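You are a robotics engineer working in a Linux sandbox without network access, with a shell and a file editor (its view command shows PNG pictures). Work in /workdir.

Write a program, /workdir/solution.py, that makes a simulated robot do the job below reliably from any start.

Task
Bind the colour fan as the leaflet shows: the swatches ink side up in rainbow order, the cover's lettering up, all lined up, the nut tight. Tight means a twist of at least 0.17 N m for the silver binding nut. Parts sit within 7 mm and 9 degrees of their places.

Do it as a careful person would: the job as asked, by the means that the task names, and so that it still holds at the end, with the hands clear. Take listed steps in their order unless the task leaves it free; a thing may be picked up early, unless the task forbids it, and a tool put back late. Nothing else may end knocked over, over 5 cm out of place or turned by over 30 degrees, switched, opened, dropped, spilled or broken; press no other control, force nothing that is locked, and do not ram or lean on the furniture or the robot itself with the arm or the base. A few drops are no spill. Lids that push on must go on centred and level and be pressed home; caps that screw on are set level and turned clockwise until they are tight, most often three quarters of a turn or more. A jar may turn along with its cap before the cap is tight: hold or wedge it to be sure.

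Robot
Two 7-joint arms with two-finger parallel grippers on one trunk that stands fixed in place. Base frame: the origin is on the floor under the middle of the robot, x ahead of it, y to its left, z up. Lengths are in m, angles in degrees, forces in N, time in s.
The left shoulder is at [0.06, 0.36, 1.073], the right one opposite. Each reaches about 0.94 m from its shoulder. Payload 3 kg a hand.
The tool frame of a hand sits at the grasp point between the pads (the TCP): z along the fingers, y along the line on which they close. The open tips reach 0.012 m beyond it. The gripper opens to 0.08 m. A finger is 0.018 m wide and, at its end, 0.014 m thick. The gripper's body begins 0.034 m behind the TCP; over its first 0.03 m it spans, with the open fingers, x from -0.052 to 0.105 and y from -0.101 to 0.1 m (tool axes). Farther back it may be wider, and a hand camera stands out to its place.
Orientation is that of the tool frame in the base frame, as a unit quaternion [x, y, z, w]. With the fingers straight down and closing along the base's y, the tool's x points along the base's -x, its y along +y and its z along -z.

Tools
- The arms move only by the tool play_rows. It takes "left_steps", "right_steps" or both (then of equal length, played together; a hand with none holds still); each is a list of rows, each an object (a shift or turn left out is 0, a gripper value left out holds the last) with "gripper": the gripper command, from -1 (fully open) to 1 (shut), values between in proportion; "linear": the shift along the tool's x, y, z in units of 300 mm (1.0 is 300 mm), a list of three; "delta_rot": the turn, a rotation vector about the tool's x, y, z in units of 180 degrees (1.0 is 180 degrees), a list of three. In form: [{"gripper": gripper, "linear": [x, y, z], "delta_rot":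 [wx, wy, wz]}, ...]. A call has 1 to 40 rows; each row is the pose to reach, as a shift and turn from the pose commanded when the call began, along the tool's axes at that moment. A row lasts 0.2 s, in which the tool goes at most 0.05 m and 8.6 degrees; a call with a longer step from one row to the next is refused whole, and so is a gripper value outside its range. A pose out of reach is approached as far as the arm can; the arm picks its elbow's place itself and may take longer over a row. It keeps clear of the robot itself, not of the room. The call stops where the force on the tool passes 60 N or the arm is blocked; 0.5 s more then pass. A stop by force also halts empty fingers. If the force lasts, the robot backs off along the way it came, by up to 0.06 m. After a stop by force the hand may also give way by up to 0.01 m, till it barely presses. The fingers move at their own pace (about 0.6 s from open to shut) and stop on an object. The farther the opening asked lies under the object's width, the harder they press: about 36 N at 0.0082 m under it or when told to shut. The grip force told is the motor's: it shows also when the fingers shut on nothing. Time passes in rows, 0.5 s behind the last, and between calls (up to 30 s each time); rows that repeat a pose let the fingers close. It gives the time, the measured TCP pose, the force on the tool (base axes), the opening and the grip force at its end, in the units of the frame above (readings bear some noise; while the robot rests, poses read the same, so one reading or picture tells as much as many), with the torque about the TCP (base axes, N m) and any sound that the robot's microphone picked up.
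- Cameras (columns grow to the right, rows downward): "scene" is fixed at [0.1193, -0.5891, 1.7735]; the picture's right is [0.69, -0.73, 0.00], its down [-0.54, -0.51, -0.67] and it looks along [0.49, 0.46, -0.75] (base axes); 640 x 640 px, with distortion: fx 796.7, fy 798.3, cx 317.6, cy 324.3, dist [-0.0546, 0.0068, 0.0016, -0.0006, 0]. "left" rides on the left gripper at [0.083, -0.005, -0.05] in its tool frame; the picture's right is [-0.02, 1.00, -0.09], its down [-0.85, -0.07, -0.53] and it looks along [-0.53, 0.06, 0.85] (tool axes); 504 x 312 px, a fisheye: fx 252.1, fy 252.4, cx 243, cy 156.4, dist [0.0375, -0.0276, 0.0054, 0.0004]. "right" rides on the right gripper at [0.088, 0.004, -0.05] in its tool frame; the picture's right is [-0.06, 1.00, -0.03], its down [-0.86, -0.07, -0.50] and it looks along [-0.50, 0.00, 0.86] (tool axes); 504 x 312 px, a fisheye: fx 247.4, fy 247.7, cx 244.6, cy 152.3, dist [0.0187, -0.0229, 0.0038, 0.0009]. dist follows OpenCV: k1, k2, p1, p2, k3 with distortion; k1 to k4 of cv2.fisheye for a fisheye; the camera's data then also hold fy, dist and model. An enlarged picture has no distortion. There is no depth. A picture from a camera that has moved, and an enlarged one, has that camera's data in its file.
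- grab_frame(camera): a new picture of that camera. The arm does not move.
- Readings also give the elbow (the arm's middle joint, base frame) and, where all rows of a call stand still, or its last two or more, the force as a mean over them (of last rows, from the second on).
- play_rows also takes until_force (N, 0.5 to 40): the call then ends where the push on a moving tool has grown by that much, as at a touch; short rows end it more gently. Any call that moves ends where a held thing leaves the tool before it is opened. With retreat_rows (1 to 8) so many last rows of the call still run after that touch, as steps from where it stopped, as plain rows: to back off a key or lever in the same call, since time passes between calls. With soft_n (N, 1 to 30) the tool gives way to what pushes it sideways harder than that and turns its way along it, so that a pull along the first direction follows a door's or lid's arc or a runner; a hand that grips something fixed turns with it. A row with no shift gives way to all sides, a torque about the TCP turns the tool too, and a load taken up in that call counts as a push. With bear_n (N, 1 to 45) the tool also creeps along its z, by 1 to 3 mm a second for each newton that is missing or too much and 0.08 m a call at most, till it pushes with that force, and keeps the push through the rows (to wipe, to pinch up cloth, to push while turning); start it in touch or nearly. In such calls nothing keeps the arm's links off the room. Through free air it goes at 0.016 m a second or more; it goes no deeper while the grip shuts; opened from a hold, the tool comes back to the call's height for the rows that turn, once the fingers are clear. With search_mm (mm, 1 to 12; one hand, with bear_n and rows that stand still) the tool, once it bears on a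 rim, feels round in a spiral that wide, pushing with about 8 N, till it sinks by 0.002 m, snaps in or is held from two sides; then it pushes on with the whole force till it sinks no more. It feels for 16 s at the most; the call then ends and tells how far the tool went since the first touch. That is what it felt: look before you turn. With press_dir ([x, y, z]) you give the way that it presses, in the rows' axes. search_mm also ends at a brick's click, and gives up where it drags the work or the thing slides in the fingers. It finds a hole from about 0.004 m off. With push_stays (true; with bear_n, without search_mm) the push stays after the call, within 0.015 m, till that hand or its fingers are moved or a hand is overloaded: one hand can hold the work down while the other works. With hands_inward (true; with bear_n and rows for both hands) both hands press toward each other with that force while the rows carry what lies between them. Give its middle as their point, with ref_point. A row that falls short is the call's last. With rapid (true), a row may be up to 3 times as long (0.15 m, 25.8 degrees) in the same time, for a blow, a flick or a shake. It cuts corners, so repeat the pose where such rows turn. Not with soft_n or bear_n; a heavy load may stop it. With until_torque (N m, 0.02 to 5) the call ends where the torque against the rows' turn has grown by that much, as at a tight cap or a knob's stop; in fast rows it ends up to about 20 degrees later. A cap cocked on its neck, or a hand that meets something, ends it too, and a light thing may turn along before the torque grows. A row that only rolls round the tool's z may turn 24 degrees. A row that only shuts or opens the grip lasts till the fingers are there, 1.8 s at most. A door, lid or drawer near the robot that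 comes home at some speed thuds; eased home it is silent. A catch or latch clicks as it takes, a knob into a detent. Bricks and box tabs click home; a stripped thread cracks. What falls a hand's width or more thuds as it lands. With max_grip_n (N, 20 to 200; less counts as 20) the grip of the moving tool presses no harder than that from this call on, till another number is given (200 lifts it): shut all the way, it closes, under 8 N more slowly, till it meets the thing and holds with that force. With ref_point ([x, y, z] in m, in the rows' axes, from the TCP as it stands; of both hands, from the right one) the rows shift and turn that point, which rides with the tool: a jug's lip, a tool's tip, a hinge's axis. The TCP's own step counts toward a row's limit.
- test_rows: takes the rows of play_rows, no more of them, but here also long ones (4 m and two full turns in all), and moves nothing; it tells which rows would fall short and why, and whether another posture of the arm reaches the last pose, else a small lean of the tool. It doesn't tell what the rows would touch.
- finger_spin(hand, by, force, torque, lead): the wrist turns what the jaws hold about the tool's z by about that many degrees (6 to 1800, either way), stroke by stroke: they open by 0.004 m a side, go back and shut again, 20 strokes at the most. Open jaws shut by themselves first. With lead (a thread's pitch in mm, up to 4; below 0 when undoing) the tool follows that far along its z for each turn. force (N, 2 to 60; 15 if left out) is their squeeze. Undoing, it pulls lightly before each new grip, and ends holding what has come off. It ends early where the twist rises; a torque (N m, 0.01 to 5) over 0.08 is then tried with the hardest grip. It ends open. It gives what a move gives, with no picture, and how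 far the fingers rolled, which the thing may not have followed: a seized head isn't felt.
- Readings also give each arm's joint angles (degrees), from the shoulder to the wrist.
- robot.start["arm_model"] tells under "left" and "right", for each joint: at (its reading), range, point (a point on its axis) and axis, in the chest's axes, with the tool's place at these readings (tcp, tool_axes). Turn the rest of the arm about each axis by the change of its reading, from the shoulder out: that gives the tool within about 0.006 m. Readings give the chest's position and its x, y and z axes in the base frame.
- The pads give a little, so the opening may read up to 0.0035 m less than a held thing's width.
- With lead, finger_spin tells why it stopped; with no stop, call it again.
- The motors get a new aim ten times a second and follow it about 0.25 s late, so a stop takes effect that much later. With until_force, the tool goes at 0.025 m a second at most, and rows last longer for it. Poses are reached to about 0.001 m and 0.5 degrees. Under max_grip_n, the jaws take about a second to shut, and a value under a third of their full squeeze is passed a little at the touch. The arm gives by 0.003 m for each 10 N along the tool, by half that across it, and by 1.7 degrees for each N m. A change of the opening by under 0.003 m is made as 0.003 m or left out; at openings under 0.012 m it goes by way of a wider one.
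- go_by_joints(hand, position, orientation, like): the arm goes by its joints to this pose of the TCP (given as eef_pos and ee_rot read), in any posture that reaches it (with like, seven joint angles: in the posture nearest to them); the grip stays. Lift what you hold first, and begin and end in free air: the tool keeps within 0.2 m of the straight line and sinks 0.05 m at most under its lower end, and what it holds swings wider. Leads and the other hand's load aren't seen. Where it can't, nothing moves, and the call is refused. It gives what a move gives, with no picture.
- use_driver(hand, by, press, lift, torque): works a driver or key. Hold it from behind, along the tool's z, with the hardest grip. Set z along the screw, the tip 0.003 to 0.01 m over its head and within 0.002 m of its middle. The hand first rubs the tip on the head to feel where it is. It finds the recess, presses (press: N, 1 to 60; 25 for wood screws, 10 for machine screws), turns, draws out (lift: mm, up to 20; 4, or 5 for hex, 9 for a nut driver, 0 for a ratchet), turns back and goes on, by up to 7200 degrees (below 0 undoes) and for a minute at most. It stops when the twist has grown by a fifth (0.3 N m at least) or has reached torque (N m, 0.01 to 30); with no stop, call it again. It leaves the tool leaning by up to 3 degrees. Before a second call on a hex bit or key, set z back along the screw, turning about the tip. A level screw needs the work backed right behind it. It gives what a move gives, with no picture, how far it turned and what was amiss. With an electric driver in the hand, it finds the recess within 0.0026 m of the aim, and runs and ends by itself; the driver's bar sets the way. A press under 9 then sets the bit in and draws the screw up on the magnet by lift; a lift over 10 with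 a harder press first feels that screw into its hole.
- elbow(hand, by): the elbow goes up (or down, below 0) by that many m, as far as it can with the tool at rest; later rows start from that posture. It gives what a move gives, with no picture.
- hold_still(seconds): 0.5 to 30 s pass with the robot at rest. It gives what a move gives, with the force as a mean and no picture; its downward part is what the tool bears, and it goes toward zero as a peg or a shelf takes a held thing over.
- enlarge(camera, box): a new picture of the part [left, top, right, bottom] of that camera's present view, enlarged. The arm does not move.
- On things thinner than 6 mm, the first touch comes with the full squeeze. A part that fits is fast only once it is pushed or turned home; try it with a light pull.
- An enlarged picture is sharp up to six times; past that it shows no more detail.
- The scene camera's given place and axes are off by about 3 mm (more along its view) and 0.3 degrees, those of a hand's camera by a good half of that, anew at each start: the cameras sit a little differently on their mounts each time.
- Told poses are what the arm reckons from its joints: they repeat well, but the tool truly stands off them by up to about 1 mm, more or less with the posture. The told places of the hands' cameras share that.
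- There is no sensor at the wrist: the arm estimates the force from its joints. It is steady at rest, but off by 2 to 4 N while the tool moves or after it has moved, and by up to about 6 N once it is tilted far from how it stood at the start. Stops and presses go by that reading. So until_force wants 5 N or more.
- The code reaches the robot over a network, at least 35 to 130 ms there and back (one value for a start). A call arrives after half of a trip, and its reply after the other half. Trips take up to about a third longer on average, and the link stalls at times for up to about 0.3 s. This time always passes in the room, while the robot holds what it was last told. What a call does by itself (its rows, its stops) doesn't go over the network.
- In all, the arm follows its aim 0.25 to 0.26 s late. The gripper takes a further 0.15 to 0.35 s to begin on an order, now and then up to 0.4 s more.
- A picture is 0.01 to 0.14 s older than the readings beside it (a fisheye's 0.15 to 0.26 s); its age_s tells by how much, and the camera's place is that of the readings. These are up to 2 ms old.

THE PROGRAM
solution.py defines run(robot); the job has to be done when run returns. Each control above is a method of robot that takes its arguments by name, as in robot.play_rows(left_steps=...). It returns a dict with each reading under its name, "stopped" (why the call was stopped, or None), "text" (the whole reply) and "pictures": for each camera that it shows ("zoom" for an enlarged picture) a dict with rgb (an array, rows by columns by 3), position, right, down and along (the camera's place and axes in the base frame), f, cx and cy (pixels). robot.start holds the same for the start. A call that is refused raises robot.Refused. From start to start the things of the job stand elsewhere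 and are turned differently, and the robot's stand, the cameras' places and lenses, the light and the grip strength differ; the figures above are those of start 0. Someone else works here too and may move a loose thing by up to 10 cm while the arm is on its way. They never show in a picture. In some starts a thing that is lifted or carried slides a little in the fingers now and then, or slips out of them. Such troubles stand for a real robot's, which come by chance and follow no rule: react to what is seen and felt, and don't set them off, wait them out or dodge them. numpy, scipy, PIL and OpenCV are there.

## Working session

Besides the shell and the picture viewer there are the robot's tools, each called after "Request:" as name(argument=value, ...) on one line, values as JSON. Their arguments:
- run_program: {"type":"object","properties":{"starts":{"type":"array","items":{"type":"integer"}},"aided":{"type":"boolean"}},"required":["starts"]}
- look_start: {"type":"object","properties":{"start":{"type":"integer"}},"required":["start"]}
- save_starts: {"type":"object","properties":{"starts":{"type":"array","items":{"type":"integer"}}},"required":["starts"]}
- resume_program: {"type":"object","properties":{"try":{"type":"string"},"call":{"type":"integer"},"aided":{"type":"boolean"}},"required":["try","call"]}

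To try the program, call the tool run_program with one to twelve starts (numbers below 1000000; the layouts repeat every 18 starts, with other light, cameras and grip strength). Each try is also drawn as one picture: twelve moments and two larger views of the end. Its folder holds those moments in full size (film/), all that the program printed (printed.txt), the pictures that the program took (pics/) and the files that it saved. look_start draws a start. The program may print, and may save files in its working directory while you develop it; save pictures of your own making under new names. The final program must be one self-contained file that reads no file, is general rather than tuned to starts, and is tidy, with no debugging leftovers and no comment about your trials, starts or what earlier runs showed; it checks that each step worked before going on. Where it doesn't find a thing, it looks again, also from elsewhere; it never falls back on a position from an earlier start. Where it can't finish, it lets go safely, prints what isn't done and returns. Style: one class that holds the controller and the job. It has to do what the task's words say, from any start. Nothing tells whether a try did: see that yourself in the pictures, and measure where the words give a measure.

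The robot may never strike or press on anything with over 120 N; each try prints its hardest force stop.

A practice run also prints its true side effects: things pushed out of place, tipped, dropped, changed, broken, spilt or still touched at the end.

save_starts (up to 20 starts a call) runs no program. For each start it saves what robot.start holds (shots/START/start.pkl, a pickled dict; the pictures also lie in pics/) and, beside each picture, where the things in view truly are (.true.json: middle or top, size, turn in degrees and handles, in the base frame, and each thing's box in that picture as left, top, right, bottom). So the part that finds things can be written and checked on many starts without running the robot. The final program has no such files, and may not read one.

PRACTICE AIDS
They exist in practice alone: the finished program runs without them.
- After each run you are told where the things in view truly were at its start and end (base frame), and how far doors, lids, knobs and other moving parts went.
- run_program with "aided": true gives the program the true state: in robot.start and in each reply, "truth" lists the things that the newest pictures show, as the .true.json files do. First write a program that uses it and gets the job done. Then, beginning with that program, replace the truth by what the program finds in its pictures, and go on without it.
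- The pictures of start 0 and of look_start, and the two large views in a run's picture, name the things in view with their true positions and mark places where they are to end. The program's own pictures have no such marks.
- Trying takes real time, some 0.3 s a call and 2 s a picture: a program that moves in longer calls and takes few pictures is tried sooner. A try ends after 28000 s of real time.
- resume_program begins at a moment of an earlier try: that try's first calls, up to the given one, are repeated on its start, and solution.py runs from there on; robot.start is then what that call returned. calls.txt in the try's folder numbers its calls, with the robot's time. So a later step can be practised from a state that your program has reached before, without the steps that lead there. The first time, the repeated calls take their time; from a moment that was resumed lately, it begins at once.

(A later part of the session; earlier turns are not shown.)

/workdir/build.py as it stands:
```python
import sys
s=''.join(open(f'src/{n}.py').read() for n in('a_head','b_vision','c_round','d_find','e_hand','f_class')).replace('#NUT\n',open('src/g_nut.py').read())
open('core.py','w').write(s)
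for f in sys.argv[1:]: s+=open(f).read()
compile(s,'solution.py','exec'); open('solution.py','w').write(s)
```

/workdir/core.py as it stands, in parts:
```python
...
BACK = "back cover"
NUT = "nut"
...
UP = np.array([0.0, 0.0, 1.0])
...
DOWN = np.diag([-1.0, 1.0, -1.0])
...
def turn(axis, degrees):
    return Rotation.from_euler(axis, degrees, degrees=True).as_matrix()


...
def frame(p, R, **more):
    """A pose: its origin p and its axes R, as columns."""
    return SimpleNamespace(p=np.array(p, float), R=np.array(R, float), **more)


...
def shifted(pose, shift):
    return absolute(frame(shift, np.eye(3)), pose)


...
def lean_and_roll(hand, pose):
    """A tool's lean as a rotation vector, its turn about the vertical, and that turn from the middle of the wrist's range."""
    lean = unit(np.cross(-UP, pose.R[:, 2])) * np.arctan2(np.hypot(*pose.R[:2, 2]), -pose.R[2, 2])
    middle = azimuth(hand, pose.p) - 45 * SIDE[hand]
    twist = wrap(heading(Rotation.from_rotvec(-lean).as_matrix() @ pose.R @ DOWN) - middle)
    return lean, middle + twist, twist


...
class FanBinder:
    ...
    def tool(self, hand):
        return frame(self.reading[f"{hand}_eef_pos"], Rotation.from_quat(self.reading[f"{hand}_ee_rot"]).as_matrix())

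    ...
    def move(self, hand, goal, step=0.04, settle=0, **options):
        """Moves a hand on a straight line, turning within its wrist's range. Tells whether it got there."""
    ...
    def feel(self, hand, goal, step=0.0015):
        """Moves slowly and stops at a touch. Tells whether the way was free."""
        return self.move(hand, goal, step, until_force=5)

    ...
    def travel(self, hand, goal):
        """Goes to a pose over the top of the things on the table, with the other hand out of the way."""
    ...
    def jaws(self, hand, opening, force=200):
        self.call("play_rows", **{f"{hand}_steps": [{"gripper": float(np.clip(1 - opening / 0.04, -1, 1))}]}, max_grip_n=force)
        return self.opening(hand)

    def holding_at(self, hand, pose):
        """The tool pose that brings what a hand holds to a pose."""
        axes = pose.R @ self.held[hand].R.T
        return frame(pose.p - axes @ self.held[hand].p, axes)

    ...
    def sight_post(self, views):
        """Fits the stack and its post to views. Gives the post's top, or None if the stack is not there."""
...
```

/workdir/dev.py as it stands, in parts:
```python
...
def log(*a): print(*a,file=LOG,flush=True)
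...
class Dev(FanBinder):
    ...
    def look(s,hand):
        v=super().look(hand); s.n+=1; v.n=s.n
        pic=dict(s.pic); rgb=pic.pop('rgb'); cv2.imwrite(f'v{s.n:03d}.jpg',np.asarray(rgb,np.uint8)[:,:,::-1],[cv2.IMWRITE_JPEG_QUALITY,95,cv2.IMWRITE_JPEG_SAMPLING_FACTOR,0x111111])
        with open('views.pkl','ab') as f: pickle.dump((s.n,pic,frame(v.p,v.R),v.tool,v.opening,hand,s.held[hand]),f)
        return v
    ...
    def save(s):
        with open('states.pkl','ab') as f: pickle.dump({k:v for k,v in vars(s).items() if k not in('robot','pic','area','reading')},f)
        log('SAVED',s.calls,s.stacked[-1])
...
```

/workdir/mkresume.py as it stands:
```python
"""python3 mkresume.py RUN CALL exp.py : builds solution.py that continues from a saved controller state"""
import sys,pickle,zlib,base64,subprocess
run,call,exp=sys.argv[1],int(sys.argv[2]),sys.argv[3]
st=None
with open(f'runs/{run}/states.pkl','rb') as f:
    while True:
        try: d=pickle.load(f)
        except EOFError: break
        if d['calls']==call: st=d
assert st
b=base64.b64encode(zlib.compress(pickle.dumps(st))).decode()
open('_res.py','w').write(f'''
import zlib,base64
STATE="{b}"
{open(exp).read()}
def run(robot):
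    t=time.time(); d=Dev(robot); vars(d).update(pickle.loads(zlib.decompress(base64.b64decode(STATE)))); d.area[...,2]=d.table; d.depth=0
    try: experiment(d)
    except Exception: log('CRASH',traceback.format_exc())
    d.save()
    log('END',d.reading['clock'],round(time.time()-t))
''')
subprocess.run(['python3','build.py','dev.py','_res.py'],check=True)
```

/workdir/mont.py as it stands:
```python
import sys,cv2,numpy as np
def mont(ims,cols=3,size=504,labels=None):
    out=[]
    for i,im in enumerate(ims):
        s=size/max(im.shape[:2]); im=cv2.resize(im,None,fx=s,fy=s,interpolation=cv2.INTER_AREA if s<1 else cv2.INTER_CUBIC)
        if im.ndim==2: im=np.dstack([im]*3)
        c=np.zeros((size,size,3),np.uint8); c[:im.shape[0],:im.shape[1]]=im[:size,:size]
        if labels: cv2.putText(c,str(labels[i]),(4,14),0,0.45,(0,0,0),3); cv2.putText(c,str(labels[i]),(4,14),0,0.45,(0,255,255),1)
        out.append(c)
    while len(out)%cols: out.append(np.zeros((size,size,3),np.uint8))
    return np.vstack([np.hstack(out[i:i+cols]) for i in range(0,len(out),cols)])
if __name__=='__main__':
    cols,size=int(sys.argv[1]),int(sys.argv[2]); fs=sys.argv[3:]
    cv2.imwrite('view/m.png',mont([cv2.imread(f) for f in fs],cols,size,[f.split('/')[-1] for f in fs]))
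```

```bash
cd /workdir && cat runs/017_start0/log.txt | cut -c1-300; ls runs/017_start0/*.jpg
```

```text
 #329 play_rows right [629.3 -55.3 842.2] y27.8 t0.3 F[-0.9, -1.3, -0.7] Mz-0.13 w0.0503 g0.2 @434.7 
 note -> (front cover) v83 
find -> <front cover[628.8 -57.7 774.5] h179.0 t1.4 sup=0.852> v83 true [0.631, -0.056, 0.77] 179.0 0
TRUE back cover ([0.631, -0.058, 0.761], -3.0, 0, [0.738, 0.784])
TRUE purple ([0.63, -0.058, 0.748], -3.0, 0, [0.747, 0.75])
TRUE yellow ([0.631, -0.059, 0.76], -4.0, 0, [0.759, 0.762])
TRUE red ([0.631, -0.057, 0.766], -2.0, 0, [0.765, 0.768])
TRUE front cover ([0.631, -0.056, 0.77], -1.0, 0, [0.768, 0.772])
TRUE nut ([0.721, 0.056, 0.747], -83.0, 0, [0.738, 0.756])
#332 play_rows right [629.4 -55.3 842.0] y28.2 t0.3 F[-1.2, -1.4, -0.4] Mz-0.03 w0.0703 g0.1 @436.1 
strain 0.0 0.0 0.0 0.0
#333 play_rows right [648.9 -58.5 815.5] y-1.5 t0.0 F[-2.1, -2.5, -1.2] Mz0.04 w0.0703 g0.0 @437.5 
#334 play_rows right [648.1 -58.5 792.4] y-1.3 t0.0 F[-1.8, -1.0, -0.7] Mz-0.04 w0.0703 g0.1 @438.9 
#335 play_rows right [648.6 -57.9 767.9] y-1.3 t0.0 F[-1.1, -2.2, -1.4] Mz-0.18 w0.0703 g0.1 @441.1 
#336 play_rows right [648.6 -58.0 768.1] y-0.9 t0.1 F[-0.8, -3.6, -0.4] Mz-0.17 w0.041 g36.7 @442.4 
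#338 play_rows right [648.6 -58.0 768.1] y-0.9 t0.1 F[-1.1, -3.2, -0.8] Mz-0.23 w0.0699 g0.0 @443.7 
#339 play_rows right [648.3 -57.9 752.2] y-0.9 t0.0 F[-1.4, -1.7, 0.2] Mz0.11 w0.0699 g0.0 @445.5 
#340 play_rows right [648.3 -57.9 752.3] y-0.9 t0.0 F[-0.5, -1.7, 0.7] Mz0.05 w0.0412 g36.0 @446.7 
#342 play_rows right [648.3 -57.9 752.2] y-0.9 t0.0 F[-0.9, -1.9, 0.5] Mz0.06 w0.0602 g0.1 @448.0 
#343 play_rows right [648.5 -57.4 763.7] y-0.9 t0.0 F[-0.7, -3.4, -1.5] Mz-0.18 w0.0602 g0.1 @449.3 
#344 play_rows right [648.5 -57.3 763.8] y-0.9 t0.0 F[-0.4, -3.2, -1.5] Mz-0.18 w0.0412 g35.7 @450.5 
#345 play_rows right [648.5 -57.3 763.8] y-0.9 t0.0 F[-0.7, -3.3, -1.4] Mz-0.18 w0.0602 g0.2 @451.7 
#346 play_rows right [648.6 -57.9 815.0] y-0.9 t0.0 F[0.7, -1.5, -2.3] Mz-0.24 w0.0602 g0.1 @452.8 
#347 play_rows right [421.2 -549.5 958.3] y0.1 t0.2 F[-0.9, -2.6, -2.1] Mz-0.17 w0.0602 g0.2 @457.2 
TRUE back cover ([0.631, -0.057, 0.761], -3.0, 0, [0.738, 0.784])
TRUE purple ([0.63, -0.057, 0.748], -3.0, 0, [0.747, 0.75])
TRUE yellow ([0.63, -0.057, 0.76], -2.0, 0, [0.759, 0.762])
TRUE red ([0.63, -0.057, 0.766], -2.0, 0, [0.765, 0.768])
TRUE front cover ([0.63, -0.057, 0.77], -2.0, 0, [0.768, 0.772])
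TRUE nut ([0.721, 0.056, 0.747], -83.0, 0, [0.738, 0.756])
SAVED 348 front cover
 #349 play_rows left [867.6 155.5 842.5] y-14.2 t30.1 F[-0.2, -0.8, -0.4] Mz0.01 w0.0503 g0.0 @462.2 
 note -> () v86 
 #351 play_rows left [869.3 122.3 843.6] y20.5 t29.9 F[-0.5, -0.2, 0.0] Mz-0.11 w0.0503 g0.0 @464.3 
 note -> () v87 
 #353 play_rows left [884.0 183.4 842.7] y-49.1 t30.1 F[-0.1, -2.0, 0.8] Mz0.04 w0.0503 g0.2 @468.1 
 note -> () v88 
 #355 play_rows left [884.0 183.4 842.8] y-49.1 t30.1 F[-0.1, -2.1, 0.7] Mz0.03 w0.0602 g0.0 @469.3 
 #356 play_rows left [579.4 79.9 991.7] y-0.1 t0.2 F[1.1, -0.5, 0.4] Mz0.05 w0.0602 g0.1 @472.1 
 #358 play_rows left [579.4 249.6 991.5] y-0.1 t0.1 F[0.2, -1.2, -0.2] Mz-0.05 w0.0602 g0.0 @474.1 
 #360 play_rows left [579.6 420.3 992.2] y-0.1 t0.2 F[0.0, -1.0, -0.3] Mz-0.05 w0.0602 g0.1 @476.2 
 #362 play_rows right [420.3 -550.1 958.5] y0.1 t0.2 F[-2.1, -2.7, -0.3] Mz-0.18 w0.0602 g0.0 @477.9 
 #363 play_rows left [419.8 549.5 957.5] y-0.1 t0.3 F[1.0, -2.1, -0.4] Mz-0.05 w0.0602 g0.2 @479.8 
 #364 play_rows right [579.9 -79.6 993.2] y0.1 t0.2 F[-1.6, -1.2, -1.1] Mz-0.07 w0.0602 g0.0 @483.4 
 #366 play_rows right [580.5 -250.2 993.6] y0.1 t0.1 F[-2.2, -0.6, -0.3] Mz-0.18 w0.0602 g0.0 @485.4 
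 #368 play_rows right [580.0 -420.0 993.5] y0.1 t0.2 F[-1.0, -1.9, -2.3] Mz-0.15 w0.0602 g0.1 @487.5 
 note -> (front cover,nut) v94 
 #370 play_rows right [419.5 -549.7 958.1] y0.1 t0.1 F[-1.0, -1.6, -1.4] Mz-0.19 w0.0602 g0.0 @489.6 
 #371 play_rows left [718.7 58.7 843.1] y-24.2 t0.3 F[0.4, -3.1, 0.2] Mz0.08 w0.0602 g0.2 @494.4 
 note -> (nut) v95 
find -> <nut[719.4 58.2 737.9] h0.0 t0.0 sup=0.542> v95 true [0.721, 0.056, 0.747] 97.0 0
choose_grip -> <[0.0 0.0 14.5] h0.0 t0.0 cos=0.843 ope=0.0416 left> v95 
TAKE <nut[719.4 58.2 737.9] h0.0 t0.0 sup=0.542> <[0.0 0.0 14.5] h0.0 t0.0 cos=0.843 ope=0.0416 left>
 #373 play_rows left [718.7 58.8 843.1] y-24.2 t0.4 F[0.3, -3.0, 0.2] Mz0.07 w0.0412 g0.0 @495.7 
 #374 play_rows left [719.8 57.9 816.7] y179.5 t0.3 F[0.1, -0.8, 0.1] Mz-0.05 w0.0412 g0.0 @500.2 
 #375 play_rows left [719.5 58.6 787.7] y179.9 t0.4 F[1.0, -1.6, -0.3] Mz-0.07 w0.0412 g0.1 @501.6 
 #377 play_rows left [721.1 57.4 772.2] y-179.8 t0.3 F[0.2, -1.5, 1.1] Mz0.04 w0.0412 g0.0 @502.9 
 #378 play_rows left [721.5 57.3 752.0] y-179.8 t0.3 F[0.6, -1.3, 2.4] Mz0.09 w0.0412 g0.0 @505.4 
 #379 play_rows left [721.6 57.3 752.1] y179.8 t0.3 F[1.1, -1.1, 2.7] Mz0.08 w0.0245 g36.1 @506.6 
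 #380 play_rows left [720.8 57.8 764.1] y179.8 t0.3 F[0.7, -1.7, 0.4] Mz0.02 w0.0245 g36.3 @508.0 
 #381 play_rows left [720.6 57.9 816.0] y179.8 t0.3 F[1.5, -1.6, -0.6] Mz-0.17 w0.0245 g36.3 @509.3 
take -> left v96 
held <nut[-0.6 -0.0 14.2] h-0.2 t0.3 sup=0.47>
fit <nut[-5.6 1.8 14.1] h-0.2 t0.3 sup=0.391>
TRUE nut {'name': 'silver binding nut', 'centre': [0.72, 0.057, 0.811], 'size': [0.026, 0.026, 0.019], 'yaw': -83.0, 'tilt': 0, 'foot_top_z': [0.801, 0.82]} <[720.6 57.9 816.0] h-0.2 t0.3>
SAVED 382 front cover
SAVED 382 front cover
END 509.3 64
runs/017_start0/v083.jpg
runs/017_start0/v084.jpg
runs/017_start0/v085.jpg
runs/017_start0/v086.jpg
runs/017_start0/v087.jpg
runs/017_start0/v088.jpg
runs/017_start0/v089.jpg
runs/017_start0/v090.jpg
runs/017_start0/v091.jpg
runs/017_start0/v092.jpg
runs/017_start0/v093.jpg
runs/017_start0/v094.jpg
runs/017_start0/v095.jpg
runs/017_start0/v096.jpg
runs/017_start0/v097.jpg
```

```bash
cd /workdir && python3 mont.py 3 420 runs/017_start0/v084.jpg runs/017_start0/v085.jpg runs/017_start0/v086.jpg runs/017_start0/v095.jpg runs/017_start0/v096.jpg runs/017_start0/v097.jpg
```

```text
(no output)
```

View /workdir/view/m.png

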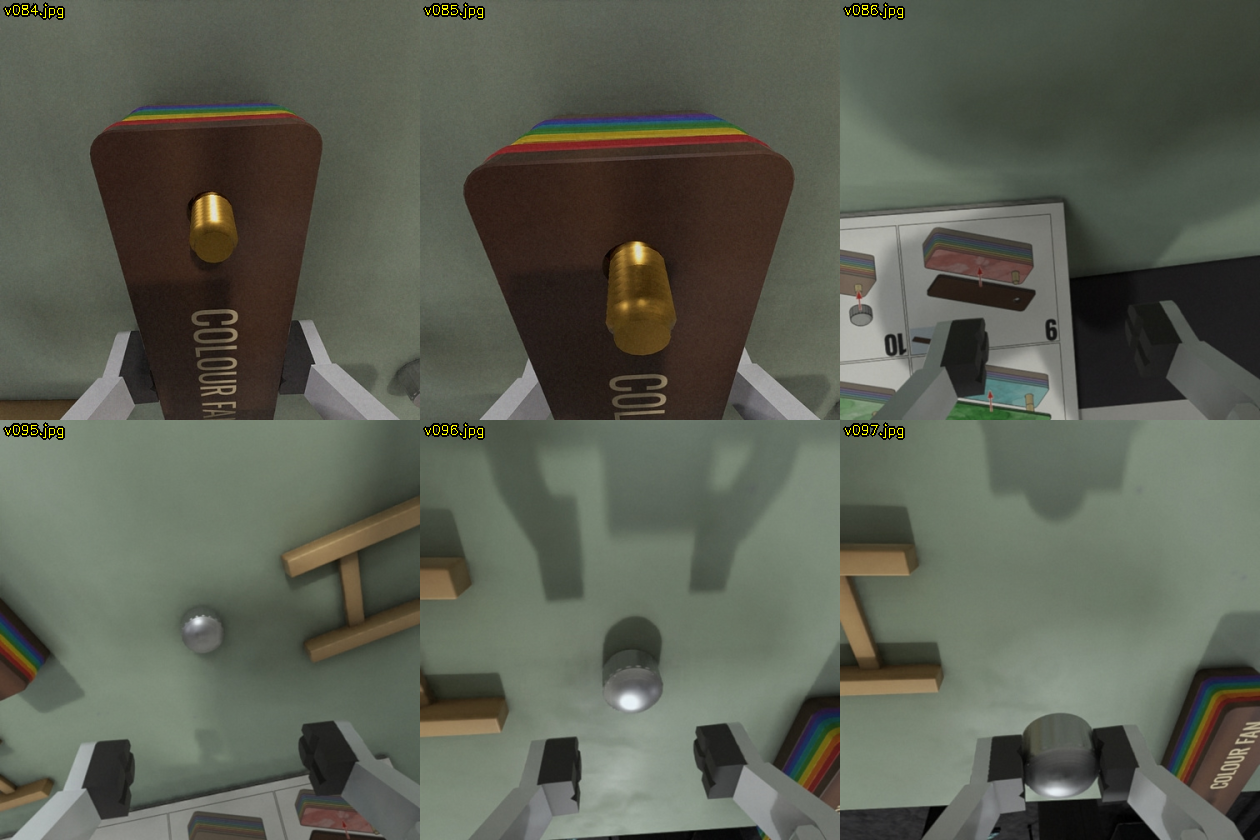

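```bash
cd /workdir && cat > xcommon.py <<'EOF'
def truth(s,*names,cam='scene'):
    s.T={}; s.call('grab_frame',camera=cam)
    log('TRUE',' | '.join(f"{n} {s.T[n]['centre']} y{s.T[n]['yaw']} t{s.T[n]['tilt']} {s.T[n].get('foot_top_z') if n==NUT else ''}" for n in names or (BACK,'yellow','front cover',NUT) if n in s.T), {k:v for k,v in s.T.get(NUT,{}).items() if k not in('name','centre','size','yaw','tilt','foot_top_z')})
EOF
cat xcommon.py > x2.py; cat >> x2.py <<'EOF'
def experiment(s):
    hand='left'; axes=turn('z',-90)@DOWN
    views=[]
    for y in (0.03,-0.03):
        s.travel(hand,frame(s.post()+0.03*UP-axes@[0.04,y,0],axes)); views.append(s.look(hand))
    post=s.sight_post(views)
    nut=frame(post+0.006*UP,axes@s.held[hand].R)
    s.move(hand,s.holding_at(hand,shifted(nut,0.01*UP)))
    s.move(hand,s.holding_at(hand,nut),0.003,settle=2)
    s.feel(hand,s.holding_at(hand,shifted(nut,-0.02*UP)),0.001)
    s.look(hand); truth(s,cam='left')
    s.call('play_rows',left_steps=[{}]*4,bear_n=8)
    truth(s,cam='left'); s.save()
    for k in range(3):
        s.call('finger_spin',hand=hand,by=180,lead=1.25,force=15); truth(s,cam='left'); s.look(hand)
    s.save()
    for k in range(2):
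        s.call('finger_spin',hand=hand,by=720,lead=1.25,force=15,torque=0.25); truth(s,cam='left'); s.look(hand)
EOF
python3 mkresume.py 017_start0 382 x2.py
```

```text
(no output)
```

Request:
resume_program(try="017_start0", call=382, aided=true)

```text
start 0: the program ran to its end; ended at 684 s after 29 calls; force stops 0; side effects: the hand isn't clear of sf back; picture: runs/018_start0/film.png
truly, at the start (base frame, m): fan back cover middle [0.602, -0.249, 0.761], turned 33.0 degrees; purple swatch middle [0.76, -0.17, 0.753], turned -4.0 degrees; blue swatch middle [0.731, -0.387, 0.753], turned 177.0 degrees; teal swatch middle [0.747, -0.247, 0.753], turned 177.0 degrees; green swatch middle [0.751, 0.374, 0.753], turned -164.0 degrees; yellow swatch middle [0.74, 0.298, 0.753], turned -3.0 degrees; orange swatch middle [0.734, 0.154, 0.753], turned -11.0 degrees; red swatch middle [0.737, -0.312, 0.753], turned 170.0 degrees; fan front cover middle [0.739, 0.225, 0.753], turned -1.0 degrees; silver binding nut middle [0.721, 0.056, 0.747], turned -83.0 degrees; drying rack middle [0.747, 0.262, 0.744], turned -93.0 degrees
truly, at the end (base frame, m): fan back cover middle [0.63, -0.053, 0.761], turned 0.0 degrees; purple swatch middle [0.63, -0.053, 0.748], turned 0.0 degrees; blue swatch middle [0.63, -0.052, 0.751], turned 0.0 degrees; teal swatch middle [0.63, -0.052, 0.754], turned 0.0 degrees; green swatch middle [0.63, -0.052, 0.758], turned 0.0 degrees; yellow swatch middle [0.63, -0.052, 0.761], turned 0.0 degrees; orange swatch middle [0.631, -0.052, 0.764], turned 0.0 degrees; red swatch middle [0.63, -0.053, 0.767], turned 0.0 degrees; fan front cover middle [0.63, -0.053, 0.77], turned 0.0 degrees; silver binding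 nut middle [0.585, -0.053, 0.783], turned -169.0 degrees; drying rack middle [0.749, -0.279, 0.744], turned -96.0 degrees; drying rack middle [0.748, 0.26, 0.744], turned -93.0 degrees; colour fan leaflet middle [0.988, -0.092, 0.881], turned -103.0 degrees
```

```bash
cd /workdir && cat runs/018_start0/log.txt | cut -c1-500; ls runs/018_start0/*.jpg | wc -l
```

```text
#383 play_rows left [554.2 -94.7 816.0] y-90.1 t0.2 F[0.4, -0.4, 0.7] Mz0.01 w0.0245 g36.0 @512.4 
#384 play_rows left [554.0 -94.9 813.4] y-90.2 t0.0 F[1.9, -1.6, 0.3] Mz0.04 w0.0245 g35.6 @513.6 
#386 play_rows left [554.1 -94.7 815.7] y-89.7 t0.0 F[0.5, -1.8, -0.2] Mz0.06 w0.0245 g35.7 @514.5 
#387 play_rows left [613.9 -94.1 816.1] y-89.7 t0.0 F[0.2, -1.6, -0.1] Mz-0.05 w0.0245 g36.2 @515.5 
#388 play_rows left [614.1 -94.2 812.9] y-89.7 t0.0 F[-0.2, -2.2, 1.2] Mz-0.05 w0.0245 g35.6 @516.6 
sight_post -> [585.8 -53.2 783.2] v99 <front cover[630.0 -54.7 771.7] h178.6 t2.0 sup=0.969>[585.0 -53.6 771.3]
#390 play_rows left [585.5 -52.3 813.3] y-90.2 t0.1 F[1.6, -2.3, -0.1] Mz-0.05 w0.0245 g35.9 @517.8 
#391 play_rows left [586.0 -52.5 802.8] y-90.2 t0.1 F[0.5, -1.1, 0.5] Mz0.01 w0.0245 g36.1 @519.5 
#392 play_rows left [586.1 -52.7 793.9] y-90.2 t0.3 F[1.1, -2.0, -0.4] Mz-0.09 w0.0245 g35.8 @522.9 stopped in row 14 (left hand): the force on the tool changed by as much as was asked; the commanded pose now l
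TRUE back cover [0.631, -0.057, 0.761] y-3.0 t0  | yellow [0.63, -0.057, 0.76] y-2.0 t0  | front cover [0.63, -0.057, 0.77] y-2.0 t0  | nut [0.585, -0.055, 0.789] y7.0 t0 [0.779, 0.798] {}
#395 play_rows left [586.3 -53.0 793.8] y-90.2 t0.1 F[-1.4, 0.0, 7.3] Mz-0.08 w0.0245 g36.6 @524.4 
TRUE back cover [0.631, -0.057, 0.761] y-3.0 t0  | yellow [0.631, -0.057, 0.76] y-2.0 t0  | front cover [0.631, -0.057, 0.77] y-2.0 t0  | nut [0.586, -0.055, 0.789] y7.0 t0 [0.779, 0.798] {}
SAVED 396 front cover
#397 finger_spin left [585.9 -54.9 793.4] y-89.8 t0.2 F[1.0, -1.6, 0.6] Mz-0.07 w0.039 g0.0 @541.8  TEXT fingers rolled: 180.0 / strokes: 3
TRUE back cover [0.631, -0.058, 0.761] y-3.0 t0  | yellow [0.631, -0.058, 0.76] y-3.0 t0  | front cover [0.631, -0.058, 0.77] y-2.0 t0  | nut [0.586, -0.056, 0.788] y-172.0 t0 [0.779, 0.797] {}
#400 finger_spin left [586.3 -54.4 793.1] y-89.8 t0.5 F[0.4, -2.2, -0.8] Mz-0.01 w0.039 g0.1 @560.2  TEXT fingers rolled: 180.0 / strokes: 3
TRUE back cover [0.628, -0.071, 0.761] y-21.0 t0  | yellow [0.628, -0.071, 0.76] y-21.0 t0  | front cover [0.628, -0.071, 0.77] y-20.0 t0  | nut [0.586, -0.055, 0.787] y8.0 t0 [0.778, 0.797] {}
#403 finger_spin left [585.8 -54.8 792.8] y-90.0 t0.5 F[-0.2, -2.1, 0.8] Mz0.06 w0.039 g0.1 @578.6  TEXT fingers rolled: 180.0 / strokes: 3
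TRUE back cover [0.618, -0.088, 0.761] y-45.0 t0  | yellow [0.618, -0.088, 0.76] y-44.0 t0  | front cover [0.618, -0.088, 0.77] y-44.0 t0  | nut [0.585, -0.056, 0.787] y-172.0 t0 [0.778, 0.796] {}
SAVED 405 front cover
#406 finger_spin left [586.5 -53.5 790.8] y-90.2 t1.0 F[1.4, -1.3, 0.0] Mz0.07 w0.0388 g0.1 @630.8  TEXT fingers rolled: 720.0 / strokes: 6
TRUE back cover [0.59, -0.1, 0.761] y-85.0 t0  | yellow [0.59, -0.099, 0.76] y-85.0 t0  | front cover [0.59, -0.099, 0.77] y-85.0 t0  | nut [0.586, -0.054, 0.784] y-169.0 t0 [0.775, 0.794] {}
#409 finger_spin left [585.4 -53.2 790.5] y-90.8 t1.5 F[1.3, -1.8, 0.4] Mz-0.07 w0.0386 g0.0 @683.5  TEXT fingers rolled: 720.0 / strokes: 6
TRUE back cover [0.63, -0.053, 0.761] y0.0 t0  | yellow [0.63, -0.052, 0.761] y0.0 t0  | front cover [0.63, -0.053, 0.77] y0.0 t0  | nut [0.585, -0.053, 0.783] y-169.0 t0 [0.774, 0.792] {}
SAVED 411 front cover
END 683.5 241
8
```

```bash
cd /workdir && cat xcommon.py > x3.py; cat >> x3.py <<'EOF'
def roll(s,hand,deg,step=23.5,**o):
    n=int(np.ceil(abs(deg)/step))
    r=s.call('play_rows',**{hand+'_steps':[{'delta_rot':[0,0,deg*k/n/180]} for k in range(1,n+1)]},**o); s.aim[hand]=s.tool(hand); return r
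def experiment(s):
    hand='left'
    s.jaws(hand,0.036); roll(s,hand,140)
    for k in range(10):
        s.jaws(hand,0.01)
        r=roll(s,hand,280,bear_n=20,until_torque=0.25) if False else None
        break
def experiment(s):
    hand='left'
    for k in range(11):
        s.jaws(hand,0.036)
        tw=lean_and_roll(hand,s.tool(hand))[2]
        roll(s,hand,-(140-tw))
        s.jaws(hand,0.01); s.save()
        r=roll(s,hand,280,bear_n=20,until_torque=0.25)
        if k==0 or r['stopped']: log(r['text'][-700:])
        truth(s,cam='left')
        if r['stopped']:
            s.call('hold_still',seconds=1); log(s.reading['left_moment'])
EOF
python3 mkresume.py 018_start0 396 x3.py
```

```text
(no output)
```

Request:
resume_program(try="018_start0", call=396, aided=true)

```text
start 0: the program ran to its end; ended at 626 s after 64 calls; force stops 1, the hardest at 60 N; side effects: sf orange is still touched; picture: runs/019_start0/film.png
truly, at the start (base frame, m): fan back cover middle [0.602, -0.249, 0.761], turned 33.0 degrees; purple swatch middle [0.76, -0.17, 0.753], turned -4.0 degrees; blue swatch middle [0.731, -0.387, 0.753], turned 177.0 degrees; teal swatch middle [0.747, -0.247, 0.753], turned 177.0 degrees; green swatch middle [0.751, 0.374, 0.753], turned -164.0 degrees; yellow swatch middle [0.74, 0.298, 0.753], turned -3.0 degrees; orange swatch middle [0.734, 0.154, 0.753], turned -11.0 degrees; red swatch middle [0.737, -0.312, 0.753], turned 170.0 degrees; fan front cover middle [0.739, 0.225, 0.753], turned -1.0 degrees; silver binding nut middle [0.721, 0.056, 0.747], turned -83.0 degrees; drying rack middle [0.747, 0.262, 0.744], turned -93.0 degrees
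truly, at the end (base frame, m): fan back cover middle [0.618, -0.085, 0.761], turned -93.0 degrees; purple swatch middle [0.586, -0.069, 0.748], turned -139.0 degrees; blue swatch middle [0.586, -0.069, 0.751], turned -139.0 degrees; teal swatch middle [0.586, -0.069, 0.754], turned -139.0 degrees; green swatch middle [0.585, -0.069, 0.757], turned -139.0 degrees; yellow swatch middle [0.585, -0.069, 0.76], turned -139.0 degrees; orange swatch middle [0.585, -0.069, 0.763], turned -139.0 degrees; red swatch middle [0.575, -0.038, 0.764], turned 179.0 degrees; fan front cover middle [0.575, -0.037, 0.768], turned 178.0 degrees; silver binding nut middle [0.619, -0.039, 0.786], turned -130.0 degrees; drying rack middle [0.749, -0.279, 0.744], turned -96.0 degrees; drying rack middle [0.748, 0.26, 0.744], turned -93.0 degrees; colour fan leaflet middle [0.988, -0.092, 0.881], turned -103.0 degrees
```

```bash
cd /workdir && cat runs/019_start0/log.txt | grep -v "^right_\|^chest\|^left_\|SAVED" | cut -c1-250
```

```text
#397 play_rows left [586.0 -53.1 794.1] y-90.2 t0.3 F[0.9, -1.9, -0.6] Mz-0.09 w0.0355 g0.0 @526.3 
#398 play_rows left [586.4 -52.7 789.8] y57.5 t0.1 F[0.2, -1.5, -0.4] Mz0.0 w0.0355 g0.1 @528.2 
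#399 play_rows left [586.3 -52.6 789.7] y56.8 t0.1 F[0.3, -1.7, 0.8] Mz-0.03 w0.0245 g36.3 @529.4 
#400 play_rows left [587.1 -54.2 788.4] y137.0 t0.4 F[-3.5, 0.7, 20.2] Mz0.02 w0.0245 g35.8 @533.9 
, 0.002]
left joints allow a turn about the tool's z of: [50.0, -330.0]
TRUE back cover [0.633, -0.058, 0.761] y-3.0 t0  | yellow [0.633, -0.058, 0.76] y-3.0 t0  | front cover [0.633, -0.058, 0.77] y-2.0 t0  | nut [0.588, -0.056, 0.787] y87.0 t0 [0.778, 0.797] {}
#402 play_rows left [587.2 -53.9 788.6] y137.0 t0.2 F[0.5, -2.1, 0.5] Mz-0.01 w0.0355 g0.1 @536.0 
#403 play_rows left [588.5 -52.8 783.7] y57.5 t0.4 F[2.1, 0.0, 10.6] Mz-0.05 w0.0355 g0.0 @539.0 
#404 play_rows left [588.1 -53.3 783.8] y57.1 t0.5 F[3.8, -0.9, 10.7] Mz-0.05 w0.0256 g36.1 @540.4 
#405 play_rows left [586.7 -56.9 783.7] y-10.0 t0.0 F[-0.6, -2.2, 1.5] Mz0.03 w0.0256 g35.9 @542.6 stopped in row 4 (left hand): the torque grew by the amount asked; the commanded pose is now the measured one
sp_force: 35.9
left joints allow a turn about the tool's z of: [260.0, -120.0]
stopped in row 4 (left hand): the torque grew by the amount asked; the commanded pose is now the measured one
TRUE back cover [0.63, -0.066, 0.761] y-11.0 t0  | yellow [0.63, -0.066, 0.76] y-10.0 t0  | front cover [0.543, -0.074, 0.77] y-161.0 t0  | nut [0.585, -0.058, 0.787] y22.0 t0 [0.778, 0.797] {}
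#407 hold_still right [420.0 -549.9 957.8] y0.1 t0.2 F[-2.1, -1.4, -1.3] Mz-0.2 w0.0602 g0.1 @544.2  TEXT 
[0.2, 0.13, 0.03]
#408 play_rows left [587.0 -56.6 783.6] y-10.2 t0.1 F[0.9, -1.7, 0.3] Mz0.04 w0.0357 g0.1 @545.4 
#409 play_rows left [588.0 -55.8 783.6] y57.2 t0.1 F[2.0, -0.9, 3.4] Mz0.02 w0.0357 g0.2 @546.6 
#410 play_rows left [587.1 -56.8 784.0] y56.6 t0.1 F[0.2, -2.4, 2.3] Mz0.0 w0.0256 g35.8 @547.8 
#411 play_rows left [588.7 -59.5 783.6] y178.5 t0.2 F[1.3, -2.0, -0.1] Mz-0.02 w0.0256 g36.2 @552.3 stopped in row 11 (left hand): the torque grew by the amount asked; the commanded pose is now the measured one
force: 36.2
left joints allow a turn about the tool's z of: [90.0, -290.0]
stopped in row 11 (left hand): the torque grew by the amount asked; the commanded pose is now the measured one
TRUE back cover [0.545, -0.071, 0.761] y-167.0 t0  | yellow [0.545, -0.07, 0.76] y-167.0 t0  | front cover [0.631, -0.043, 0.77] y22.0 t0  | nut [0.589, -0.06, 0.787] y144.0 t0 [0.778, 0.796] {}
#413 hold_still right [420.0 -549.9 957.8] y0.1 t0.2 F[-1.8, -2.0, -0.8] Mz-0.09 w0.0602 g0.1 @553.9  TEXT 
[0.13, 0.12, -0.01]
#414 play_rows left [588.8 -59.5 783.7] y178.5 t0.2 F[1.3, -1.4, -0.1] Mz-0.01 w0.0357 g0.0 @554.9 
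#415 play_rows left [589.0 -59.8 783.7] y56.8 t0.3 F[0.7, -1.5, 1.2] Mz0.0 w0.0355 g0.0 @557.7 
#416 play_rows left [589.0 -60.0 783.9] y56.6 t0.3 F[0.4, -1.8, 1.1] Mz-0.01 w0.0256 g36.3 @558.9 
#417 play_rows left [590.6 -61.2 783.7] y-16.9 t0.1 F[0.2, -0.9, 0.1] Mz0.09 w0.0256 g36.1 @560.7 stopped in row 4 (left hand): the torque grew by the amount asked; the commanded pose is now the measured one
 36.1
left joints allow a turn about the tool's z of: [260.0, -120.0]
stopped in row 4 (left hand): the torque grew by the amount asked; the commanded pose is now the measured one
TRUE back cover [0.551, -0.039, 0.761] y149.0 t0  | yellow [0.551, -0.039, 0.76] y148.0 t0  | front cover [0.553, -0.035, 0.77] y142.0 t0  | nut [0.589, -0.062, 0.787] y68.0 t0 [0.778, 0.796] {}
#419 hold_still right [420.1 -549.9 957.8] y0.1 t0.2 F[-0.4, -2.1, -0.8] Mz-0.19 w0.0602 g0.2 @562.3  TEXT 
[-0.1, 0.09, 0.08]
#420 play_rows left [590.7 -61.2 783.7] y-17.0 t0.1 F[-0.4, -1.1, -0.6] Mz0.08 w0.0355 g0.0 @563.3 
#421 play_rows left [590.9 -61.2 783.9] y56.8 t0.1 F[0.9, -0.4, -0.2] Mz-0.07 w0.0355 g0.1 @564.7 
#422 play_rows left [590.9 -61.1 783.9] y56.6 t0.1 F[1.3, -0.5, -0.1] Mz-0.07 w0.0253 g36.2 @565.8 
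#423 play_rows left [593.4 -64.0 783.6] y-32.5 t0.2 F[1.2, -2.1, 1.0] Mz0.1 w0.0253 g35.7 @567.8 stopped in row 5 (left hand): the torque grew by the amount asked; the commanded pose is now the measured one
: 35.7
left joints allow a turn about the tool's z of: [240.0, -140.0]
stopped in row 5 (left hand): the torque grew by the amount asked; the commanded pose is now the measured one
TRUE back cover [0.565, -0.029, 0.761] y128.0 t0  | yellow [0.596, -0.02, 0.76] y85.0 t0  | front cover [0.586, -0.021, 0.77] y99.0 t0  | nut [0.593, -0.065, 0.787] y-21.0 t0 [0.777, 0.796] {}
#425 hold_still right [420.1 -549.8 957.8] y0.1 t0.2 F[-1.8, -1.9, -0.5] Mz-0.22 w0.0602 g0.1 @569.4  TEXT 
[0.27, 0.27, 0.06]
#426 play_rows left [593.4 -64.1 783.6] y-32.6 t0.2 F[2.0, -1.6, 0.4] Mz0.09 w0.0363 g0.0 @570.6 
#427 play_rows left [592.9 -64.1 783.6] y57.0 t0.1 F[0.8, -1.3, 0.1] Mz0.03 w0.0363 g0.1 @572.0 
#428 play_rows left [592.9 -64.4 783.9] y56.3 t0.1 F[0.8, -3.5, 0.6] Mz0.0 w0.0251 g36.0 @573.2 
#429 play_rows left [595.9 -66.1 783.4] y-66.9 t0.3 F[-0.3, -1.8, 1.1] Mz-0.01 w0.0251 g36.0 @576.3 stopped in row 6 (left hand): the torque grew by the amount asked; the commanded pose is now the measured one
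t_grasp_force: 36.0
left joints allow a turn about the tool's z of: [210.0, -170.0]
stopped in row 6 (left hand): the torque grew by the amount asked; the commanded pose is now the measured one
TRUE back cover [0.582, -0.021, 0.761] y106.0 t0  | yellow [0.615, -0.024, 0.76] y62.0 t0  | front cover [0.617, -0.026, 0.77] y60.0 t0  | nut [0.594, -0.064, 0.786] y-145.0 t0 [0.777, 0.796] {}
#431 hold_still right [420.1 -549.9 957.8] y0.1 t0.2 F[-1.8, -2.2, 0.3] Mz-0.15 w0.0602 g0.0 @577.9  TEXT 
[0.11, 0.06, -0.02]
#432 play_rows left [595.8 -66.2 783.5] y-67.0 t0.3 F[-0.8, -1.9, 1.4] Mz-0.06 w0.0361 g0.2 @579.2 
#433 play_rows left [596.0 -66.1 783.7] y-4.7 t0.5 F[1.0, -1.7, 1.3] Mz-0.04 w0.0361 g0.1 @580.6 stopped in row 5 (left hand): the force on the tool passed its limit at 60 N (the readings are from after the 
#434 play_rows left [596.0 -66.5 784.1] y-4.7 t0.5 F[1.2, -1.5, 1.1] Mz-0.03 w0.0251 g36.0 @581.6 
#435 play_rows left [599.0 -68.1 783.6] y-174.3 t0.1 F[-0.2, -0.2, 1.2] Mz-0.01 w0.0251 g36.2 @585.8 stopped in row 8 (left hand): the torque grew by the amount asked; the commanded pose is now the measured one
9, 25.1, 91.1, -28.0, 44.3, -120.0]
left joints allow a turn about the tool's z of: [100.0, -280.0]
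stops so far: 1, the hardest at 60 N
stopped in row 8 (left hand): the torque grew by the amount asked; the commanded pose is now the measured one
TRUE back cover [0.606, -0.023, 0.761] y87.0 t0  | yellow [0.639, -0.039, 0.76] y39.0 t0  | front cover [0.64, -0.097, 0.77] y-39.0 t0  | nut [0.604, -0.068, 0.786] y57.0 t0 [0.777, 0.795] {}
#437 hold_still right [420.1 -549.8 957.8] y0.1 t0.2 F[-0.7, -1.3, -1.2] Mz-0.05 w0.0602 g0.0 @587.4  TEXT stops so far: 1, the hardest at 60 N
[0.03, 0.07, 0.0]
#438 play_rows left [599.1 -68.1 783.7] y-174.3 t0.0 F[0.8, -0.6, 1.3] Mz-0.05 w0.0361 g0.0 @588.6 
#439 play_rows left [599.4 -67.7 783.9] y57.0 t0.1 F[0.7, -0.6, 2.5] Mz0.07 w0.0361 g0.6 @591.1 
#440 play_rows left [599.4 -67.7 783.9] y56.5 t0.1 F[1.8, -1.5, 1.8] Mz0.05 w0.0101 g0.1 @592.3 
#441 play_rows left [601.6 -71.5 783.3] y136.6 t1.1 F[0.0, -2.8, 20.6] Mz-0.17 w0.0101 g0.1 @596.2 
TRUE back cover [0.587, -0.12, 0.761] y-132.0 t1  | yellow [0.572, -0.087, 0.76] y-179.0 t1  | front cover [0.575, -0.068, 0.769] y157.0 t1  | nut [0.617, -0.086, 0.786] y-164.0 t1 [0.777, 0.796] {}
#443 play_rows left [601.8 -72.3 784.8] y136.5 t1.0 F[0.0, -1.4, 0.9] Mz-0.09 w0.0361 g0.0 @598.3 
#444 play_rows left [601.9 -69.6 783.4] y56.6 t0.1 F[0.3, 0.3, 20.4] Mz0.09 w0.0361 g0.2 @601.3 
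#445 play_rows left [601.1 -70.1 783.4] y56.5 t0.3 F[-1.6, 0.2, 19.5] Mz-0.05 w0.0103 g1.1 @602.5 
#446 play_rows left [602.6 -70.9 784.8] y25.0 t0.2 F[1.1, -1.0, 3.9] Mz0.06 w0.0103 g0.6 @603.9 stopped in row 2 (left hand): the torque grew by the amount asked; the commanded pose is now the measured one
45.7, 48.1, -8.4, 90.8, 9.7, 41.8, 57.7]
left joints allow a turn about the tool's z of: [300.0, -80.0]
stops so far: 1, the hardest at 60 N
stopped in row 2 (left hand): the torque grew by the amount asked; the commanded pose is now the measured one
TRUE back cover [0.575, -0.043, 0.761] y102.0 t0  | yellow [0.61, -0.049, 0.759] y57.0 t4  | front cover [0.622, -0.061, 0.768] y36.0 t4  | nut [0.585, -0.087, 0.786] y71.0 t0 [0.777, 0.795] {}
#448 hold_still right [420.0 -549.8 957.8] y0.1 t0.2 F[-0.7, -0.6, -0.5] Mz-0.07 w0.0602 g0.0 @605.5  TEXT stops so far: 1, the hardest at 60 N
[0.25, 0.42, 0.05]
#449 play_rows left [602.5 -70.8 784.3] y24.8 t0.2 F[1.9, -0.6, 2.5] Mz0.03 w0.0363 g0.2 @606.7 
#450 play_rows left [602.6 -70.8 783.8] y56.7 t0.4 F[-0.6, -0.3, 0.1] Mz0.07 w0.0363 g0.6 @607.8 
#451 play_rows left [602.7 -70.9 784.1] y56.7 t0.4 F[0.2, -1.0, 0.0] Mz0.08 w0.0103 g0.1 @608.9 
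#452 play_rows left [604.2 -72.9 784.1] y167.1 t0.8 F[0.4, -0.8, 1.6] Mz0.03 w0.0103 g0.1 @613.9 stopped in row 12 (left hand): the torque grew by the amount asked; the commanded pose is now the measured one
, 54.3, 32.3, 89.1, -36.5, 46.8, -134.4]
left joints allow a turn about the tool's z of: [80.0, -300.0]
stops so far: 1, the hardest at 60 N
stopped in row 12 (left hand): the torque grew by the amount asked; the commanded pose is now the measured one
TRUE back cover [0.606, -0.117, 0.761] y-119.0 t0  | yellow [0.584, -0.089, 0.759] y-165.0 t4  | front cover [0.585, -0.063, 0.768] y162.0 t4  | nut [0.628, -0.077, 0.786] y-156.0 t0 [0.777, 0.795] {}
#454 hold_still right [420.0 -549.9 957.8] y0.1 t0.2 F[-1.6, -2.0, -2.2] Mz-0.04 w0.0602 g0.0 @615.5  TEXT stops so far: 1, the hardest at 60 N
[-0.01, 0.13, -0.01]
#455 play_rows left [604.7 -72.8 783.6] y167.0 t0.8 F[0.8, -1.3, 2.1] Mz0.01 w0.0363 g0.1 @616.5 
#456 play_rows left [604.2 -72.5 783.6] y57.2 t0.3 F[1.0, -1.5, 2.9] Mz0.05 w0.0363 g0.0 @619.3 
#457 play_rows left [604.1 -72.5 783.7] y56.5 t0.8 F[0.0, -1.3, 2.0] Mz0.1 w0.0103 g0.0 @620.5 
#458 play_rows left [607.4 -74.5 777.0] y-114.5 t0.7 F[2.1, -0.3, 3.5] Mz0.0 w0.0104 g0.7 @624.1 stopped in row 8 (left hand): the torque grew by the amount asked; the commanded pose is now the measured one
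.7, 20.3, 88.7, -23.7, 43.1, -62.7]
left joints allow a turn about the tool's z of: [160.0, -220.0]
stops so far: 1, the hardest at 60 N
stopped in row 8 (left hand): the torque grew by the amount asked; the commanded pose is now the measured one
TRUE back cover [0.619, -0.084, 0.761] y-93.0 t2  | yellow [0.586, -0.068, 0.76] y-139.0 t2  | front cover [0.576, -0.037, 0.768] y178.0 t9  | nut [0.62, -0.039, 0.786] y-130.0 t2 [0.777, 0.796] {}
#460 hold_still right [420.0 -549.9 957.8] y0.1 t0.2 F[-1.0, -2.4, -1.9] Mz-0.06 w0.0602 g0.0 @625.7  TEXT stops so far: 1, the hardest at 60 N
[0.07, 0.11, 0.0]
END 625.7 408
```

```bash
cd /workdir && grep -rhoE "the commanded pose now l[^/']*" runs/*/printed.txt runs/*/log.txt | sort | uniq -c | sort -rn | head -5; sed -i 's/\[:110\]/[:200]/' dev.py; grep -v "^right_\|^chest\|SAVED" runs/019_start0/log.txt | sed -n 4,16p | cut -c1-200
```

```text
     93 the commanded pose now lies on the row
      3 the commanded pose now l
      2 the commanded pose now li
#400 play_rows left [587.1 -54.2 788.4] y137.0 t0.4 F[-3.5, 0.7, 20.2] Mz0.02 w0.0245 g35.8 @533.9 
, 0.002]
left_contact_force: [-3.5, 0.7, 20.2]
left_moment: [0.17, 0.3, 0.02]
left_width: 0.0245
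left_grasp_force: 35.8
left_joint angles: [21.5, 45.8, 18.3, 97.2, -20.3, 39.9, -172.8]
left_elbow: [0.3119, 0.233, 1.237]
left joints allow a turn about the tool's z of: [50.0, -330.0]
TRUE back cover [0.633, -0.058, 0.761] y-3.0 t0  | yellow [0.633, -0.058, 0.76] y-3.0 t0  | front cover [0.633, -0.058, 0.77] y-2.0 t0  | nut [0.588, -0.056, 0.787] y87.0 t0 [0.778, 0.797] {}
#402 play_rows left [587.2 -53.9 788.6] y137.0 t0.2 F[0.5, -2.1, 0.5] Mz-0.01 w0.0355 g0.1 @536.0 
#403 play_rows left [588.5 -52.8 783.7] y57.5 t0.4 F[2.1, 0.0, 10.6] Mz-0.05 w0.0355 g0.0 @539.0 
#404 play_rows left [588.1 -53.3 783.8] y57.1 t0.5 F[3.8, -0.9, 10.7] Mz-0.05 w0.0256 g36.1 @540.4 
```

```bash
cd /workdir && cat >> xcommon.py <<'EOF'
def spin(s,hand,deg,press=0.0,step=23.0,end=0.0,**o):
    n=int(np.ceil(abs(deg)/step))
    poses=[(press,0)]*(2 if press else 0)+[(press,deg*k/n) for k in range(1,n+1)]+[(press,deg),(end,deg)]*(1 if press else 0)
    r=s.call('play_rows',**{hand+'_steps':[{'linear':[0,0,z/0.3],'delta_rot':[0,0,a/180]} for z,a in poses]},**o); s.aim[hand]=s.tool(hand); return r
EOF
cat xcommon.py > x4.py; cat >> x4.py <<'EOF'
def experiment(s):
    hand='left'; axes=turn('z',-90)@DOWN
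    post=np.array([0.5858,-0.0532,0.7832])
    nut=frame(post+0.006*UP,axes@s.held[hand].R)
    s.travel(hand,s.holding_at(hand,shifted(nut,0.01*UP)))
    s.move(hand,s.holding_at(hand,nut),0.003,settle=2)
    s.save()
    s.feel(hand,s.holding_at(hand,shifted(nut,-0.02*UP)),0.001)
    seat=s.tool(hand); s.held[hand]=None
    s.jaws(hand,0.036); s.move(hand,shifted(seat,0.006*UP)); s.aim[hand]=s.tool(hand); s.move(hand,shifted(seat,0.002*UP))
    for k in range(10):
        tw=lean_and_roll(hand,s.tool(hand))[2]
        spin(s,hand,-(140-tw))
        s.jaws(hand,0.01); s.save()
        r=spin(s,hand,280,0.006,end=0.001,until_torque=0.25)
        truth(s,cam='left')
        if r['stopped']: break
        s.jaws(hand,0.036)
    s.save(); s.look(hand)
    spin(s,hand,0.01,0.01,end=0.01)
    for k in range(12):
        spin(s,hand,2)
        if k%3==2: truth(s,cam='left')
EOF
python3 mkresume.py 017_start0 382 x4.py
```

```text
(no output)
```

Request:
resume_program(try="017_start0", call=382, aided=true)

```text
start 0: the program ran to its end; ended at 613 s after 64 calls; force stops 0; side effects: sf nut is still touched; picture: runs/020_start0/film.png
truly, at the start (base frame, m): fan back cover middle [0.602, -0.249, 0.761], turned 33.0 degrees; purple swatch middle [0.76, -0.17, 0.753], turned -4.0 degrees; blue swatch middle [0.731, -0.387, 0.753], turned 177.0 degrees; teal swatch middle [0.747, -0.247, 0.753], turned 177.0 degrees; green swatch middle [0.751, 0.374, 0.753], turned -164.0 degrees; yellow swatch middle [0.74, 0.298, 0.753], turned -3.0 degrees; orange swatch middle [0.734, 0.154, 0.753], turned -11.0 degrees; red swatch middle [0.737, -0.312, 0.753], turned 170.0 degrees; fan front cover middle [0.739, 0.225, 0.753], turned -1.0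 degrees; silver binding nut middle [0.721, 0.056, 0.747], turned -83.0 degrees; drying rack middle [0.747, 0.262, 0.744], turned -93.0 degrees
truly, at the end (base frame, m): fan back cover middle [0.631, -0.075, 0.761], turned -22.0 degrees; purple swatch middle [0.63, -0.076, 0.748], turned -22.0 degrees; blue swatch middle [0.631, -0.075, 0.751], turned -22.0 degrees; teal swatch middle [0.631, -0.075, 0.754], turned -22.0 degrees; green swatch middle [0.631, -0.075, 0.757], turned -22.0 degrees; yellow swatch middle [0.63, -0.075, 0.76], turned -22.0 degrees; orange swatch middle [0.63, -0.076, 0.764], turned -22.0 degrees; red swatch middle [0.63, -0.076, 0.767], turned -22.0 degrees; fan front cover middle [0.63, -0.076, 0.77], turned -22.0 degrees; silver binding nut middle [0.589, -0.058, 0.781], turned 137.0 degrees; drying rack middle [0.749, -0.279, 0.744], turned -96.0 degrees; drying rack middle [0.748, 0.26, 0.744], turned -93.0 degrees; colour fan leaflet middle [0.988, -0.092, 0.881], turned -103.0 degrees
```

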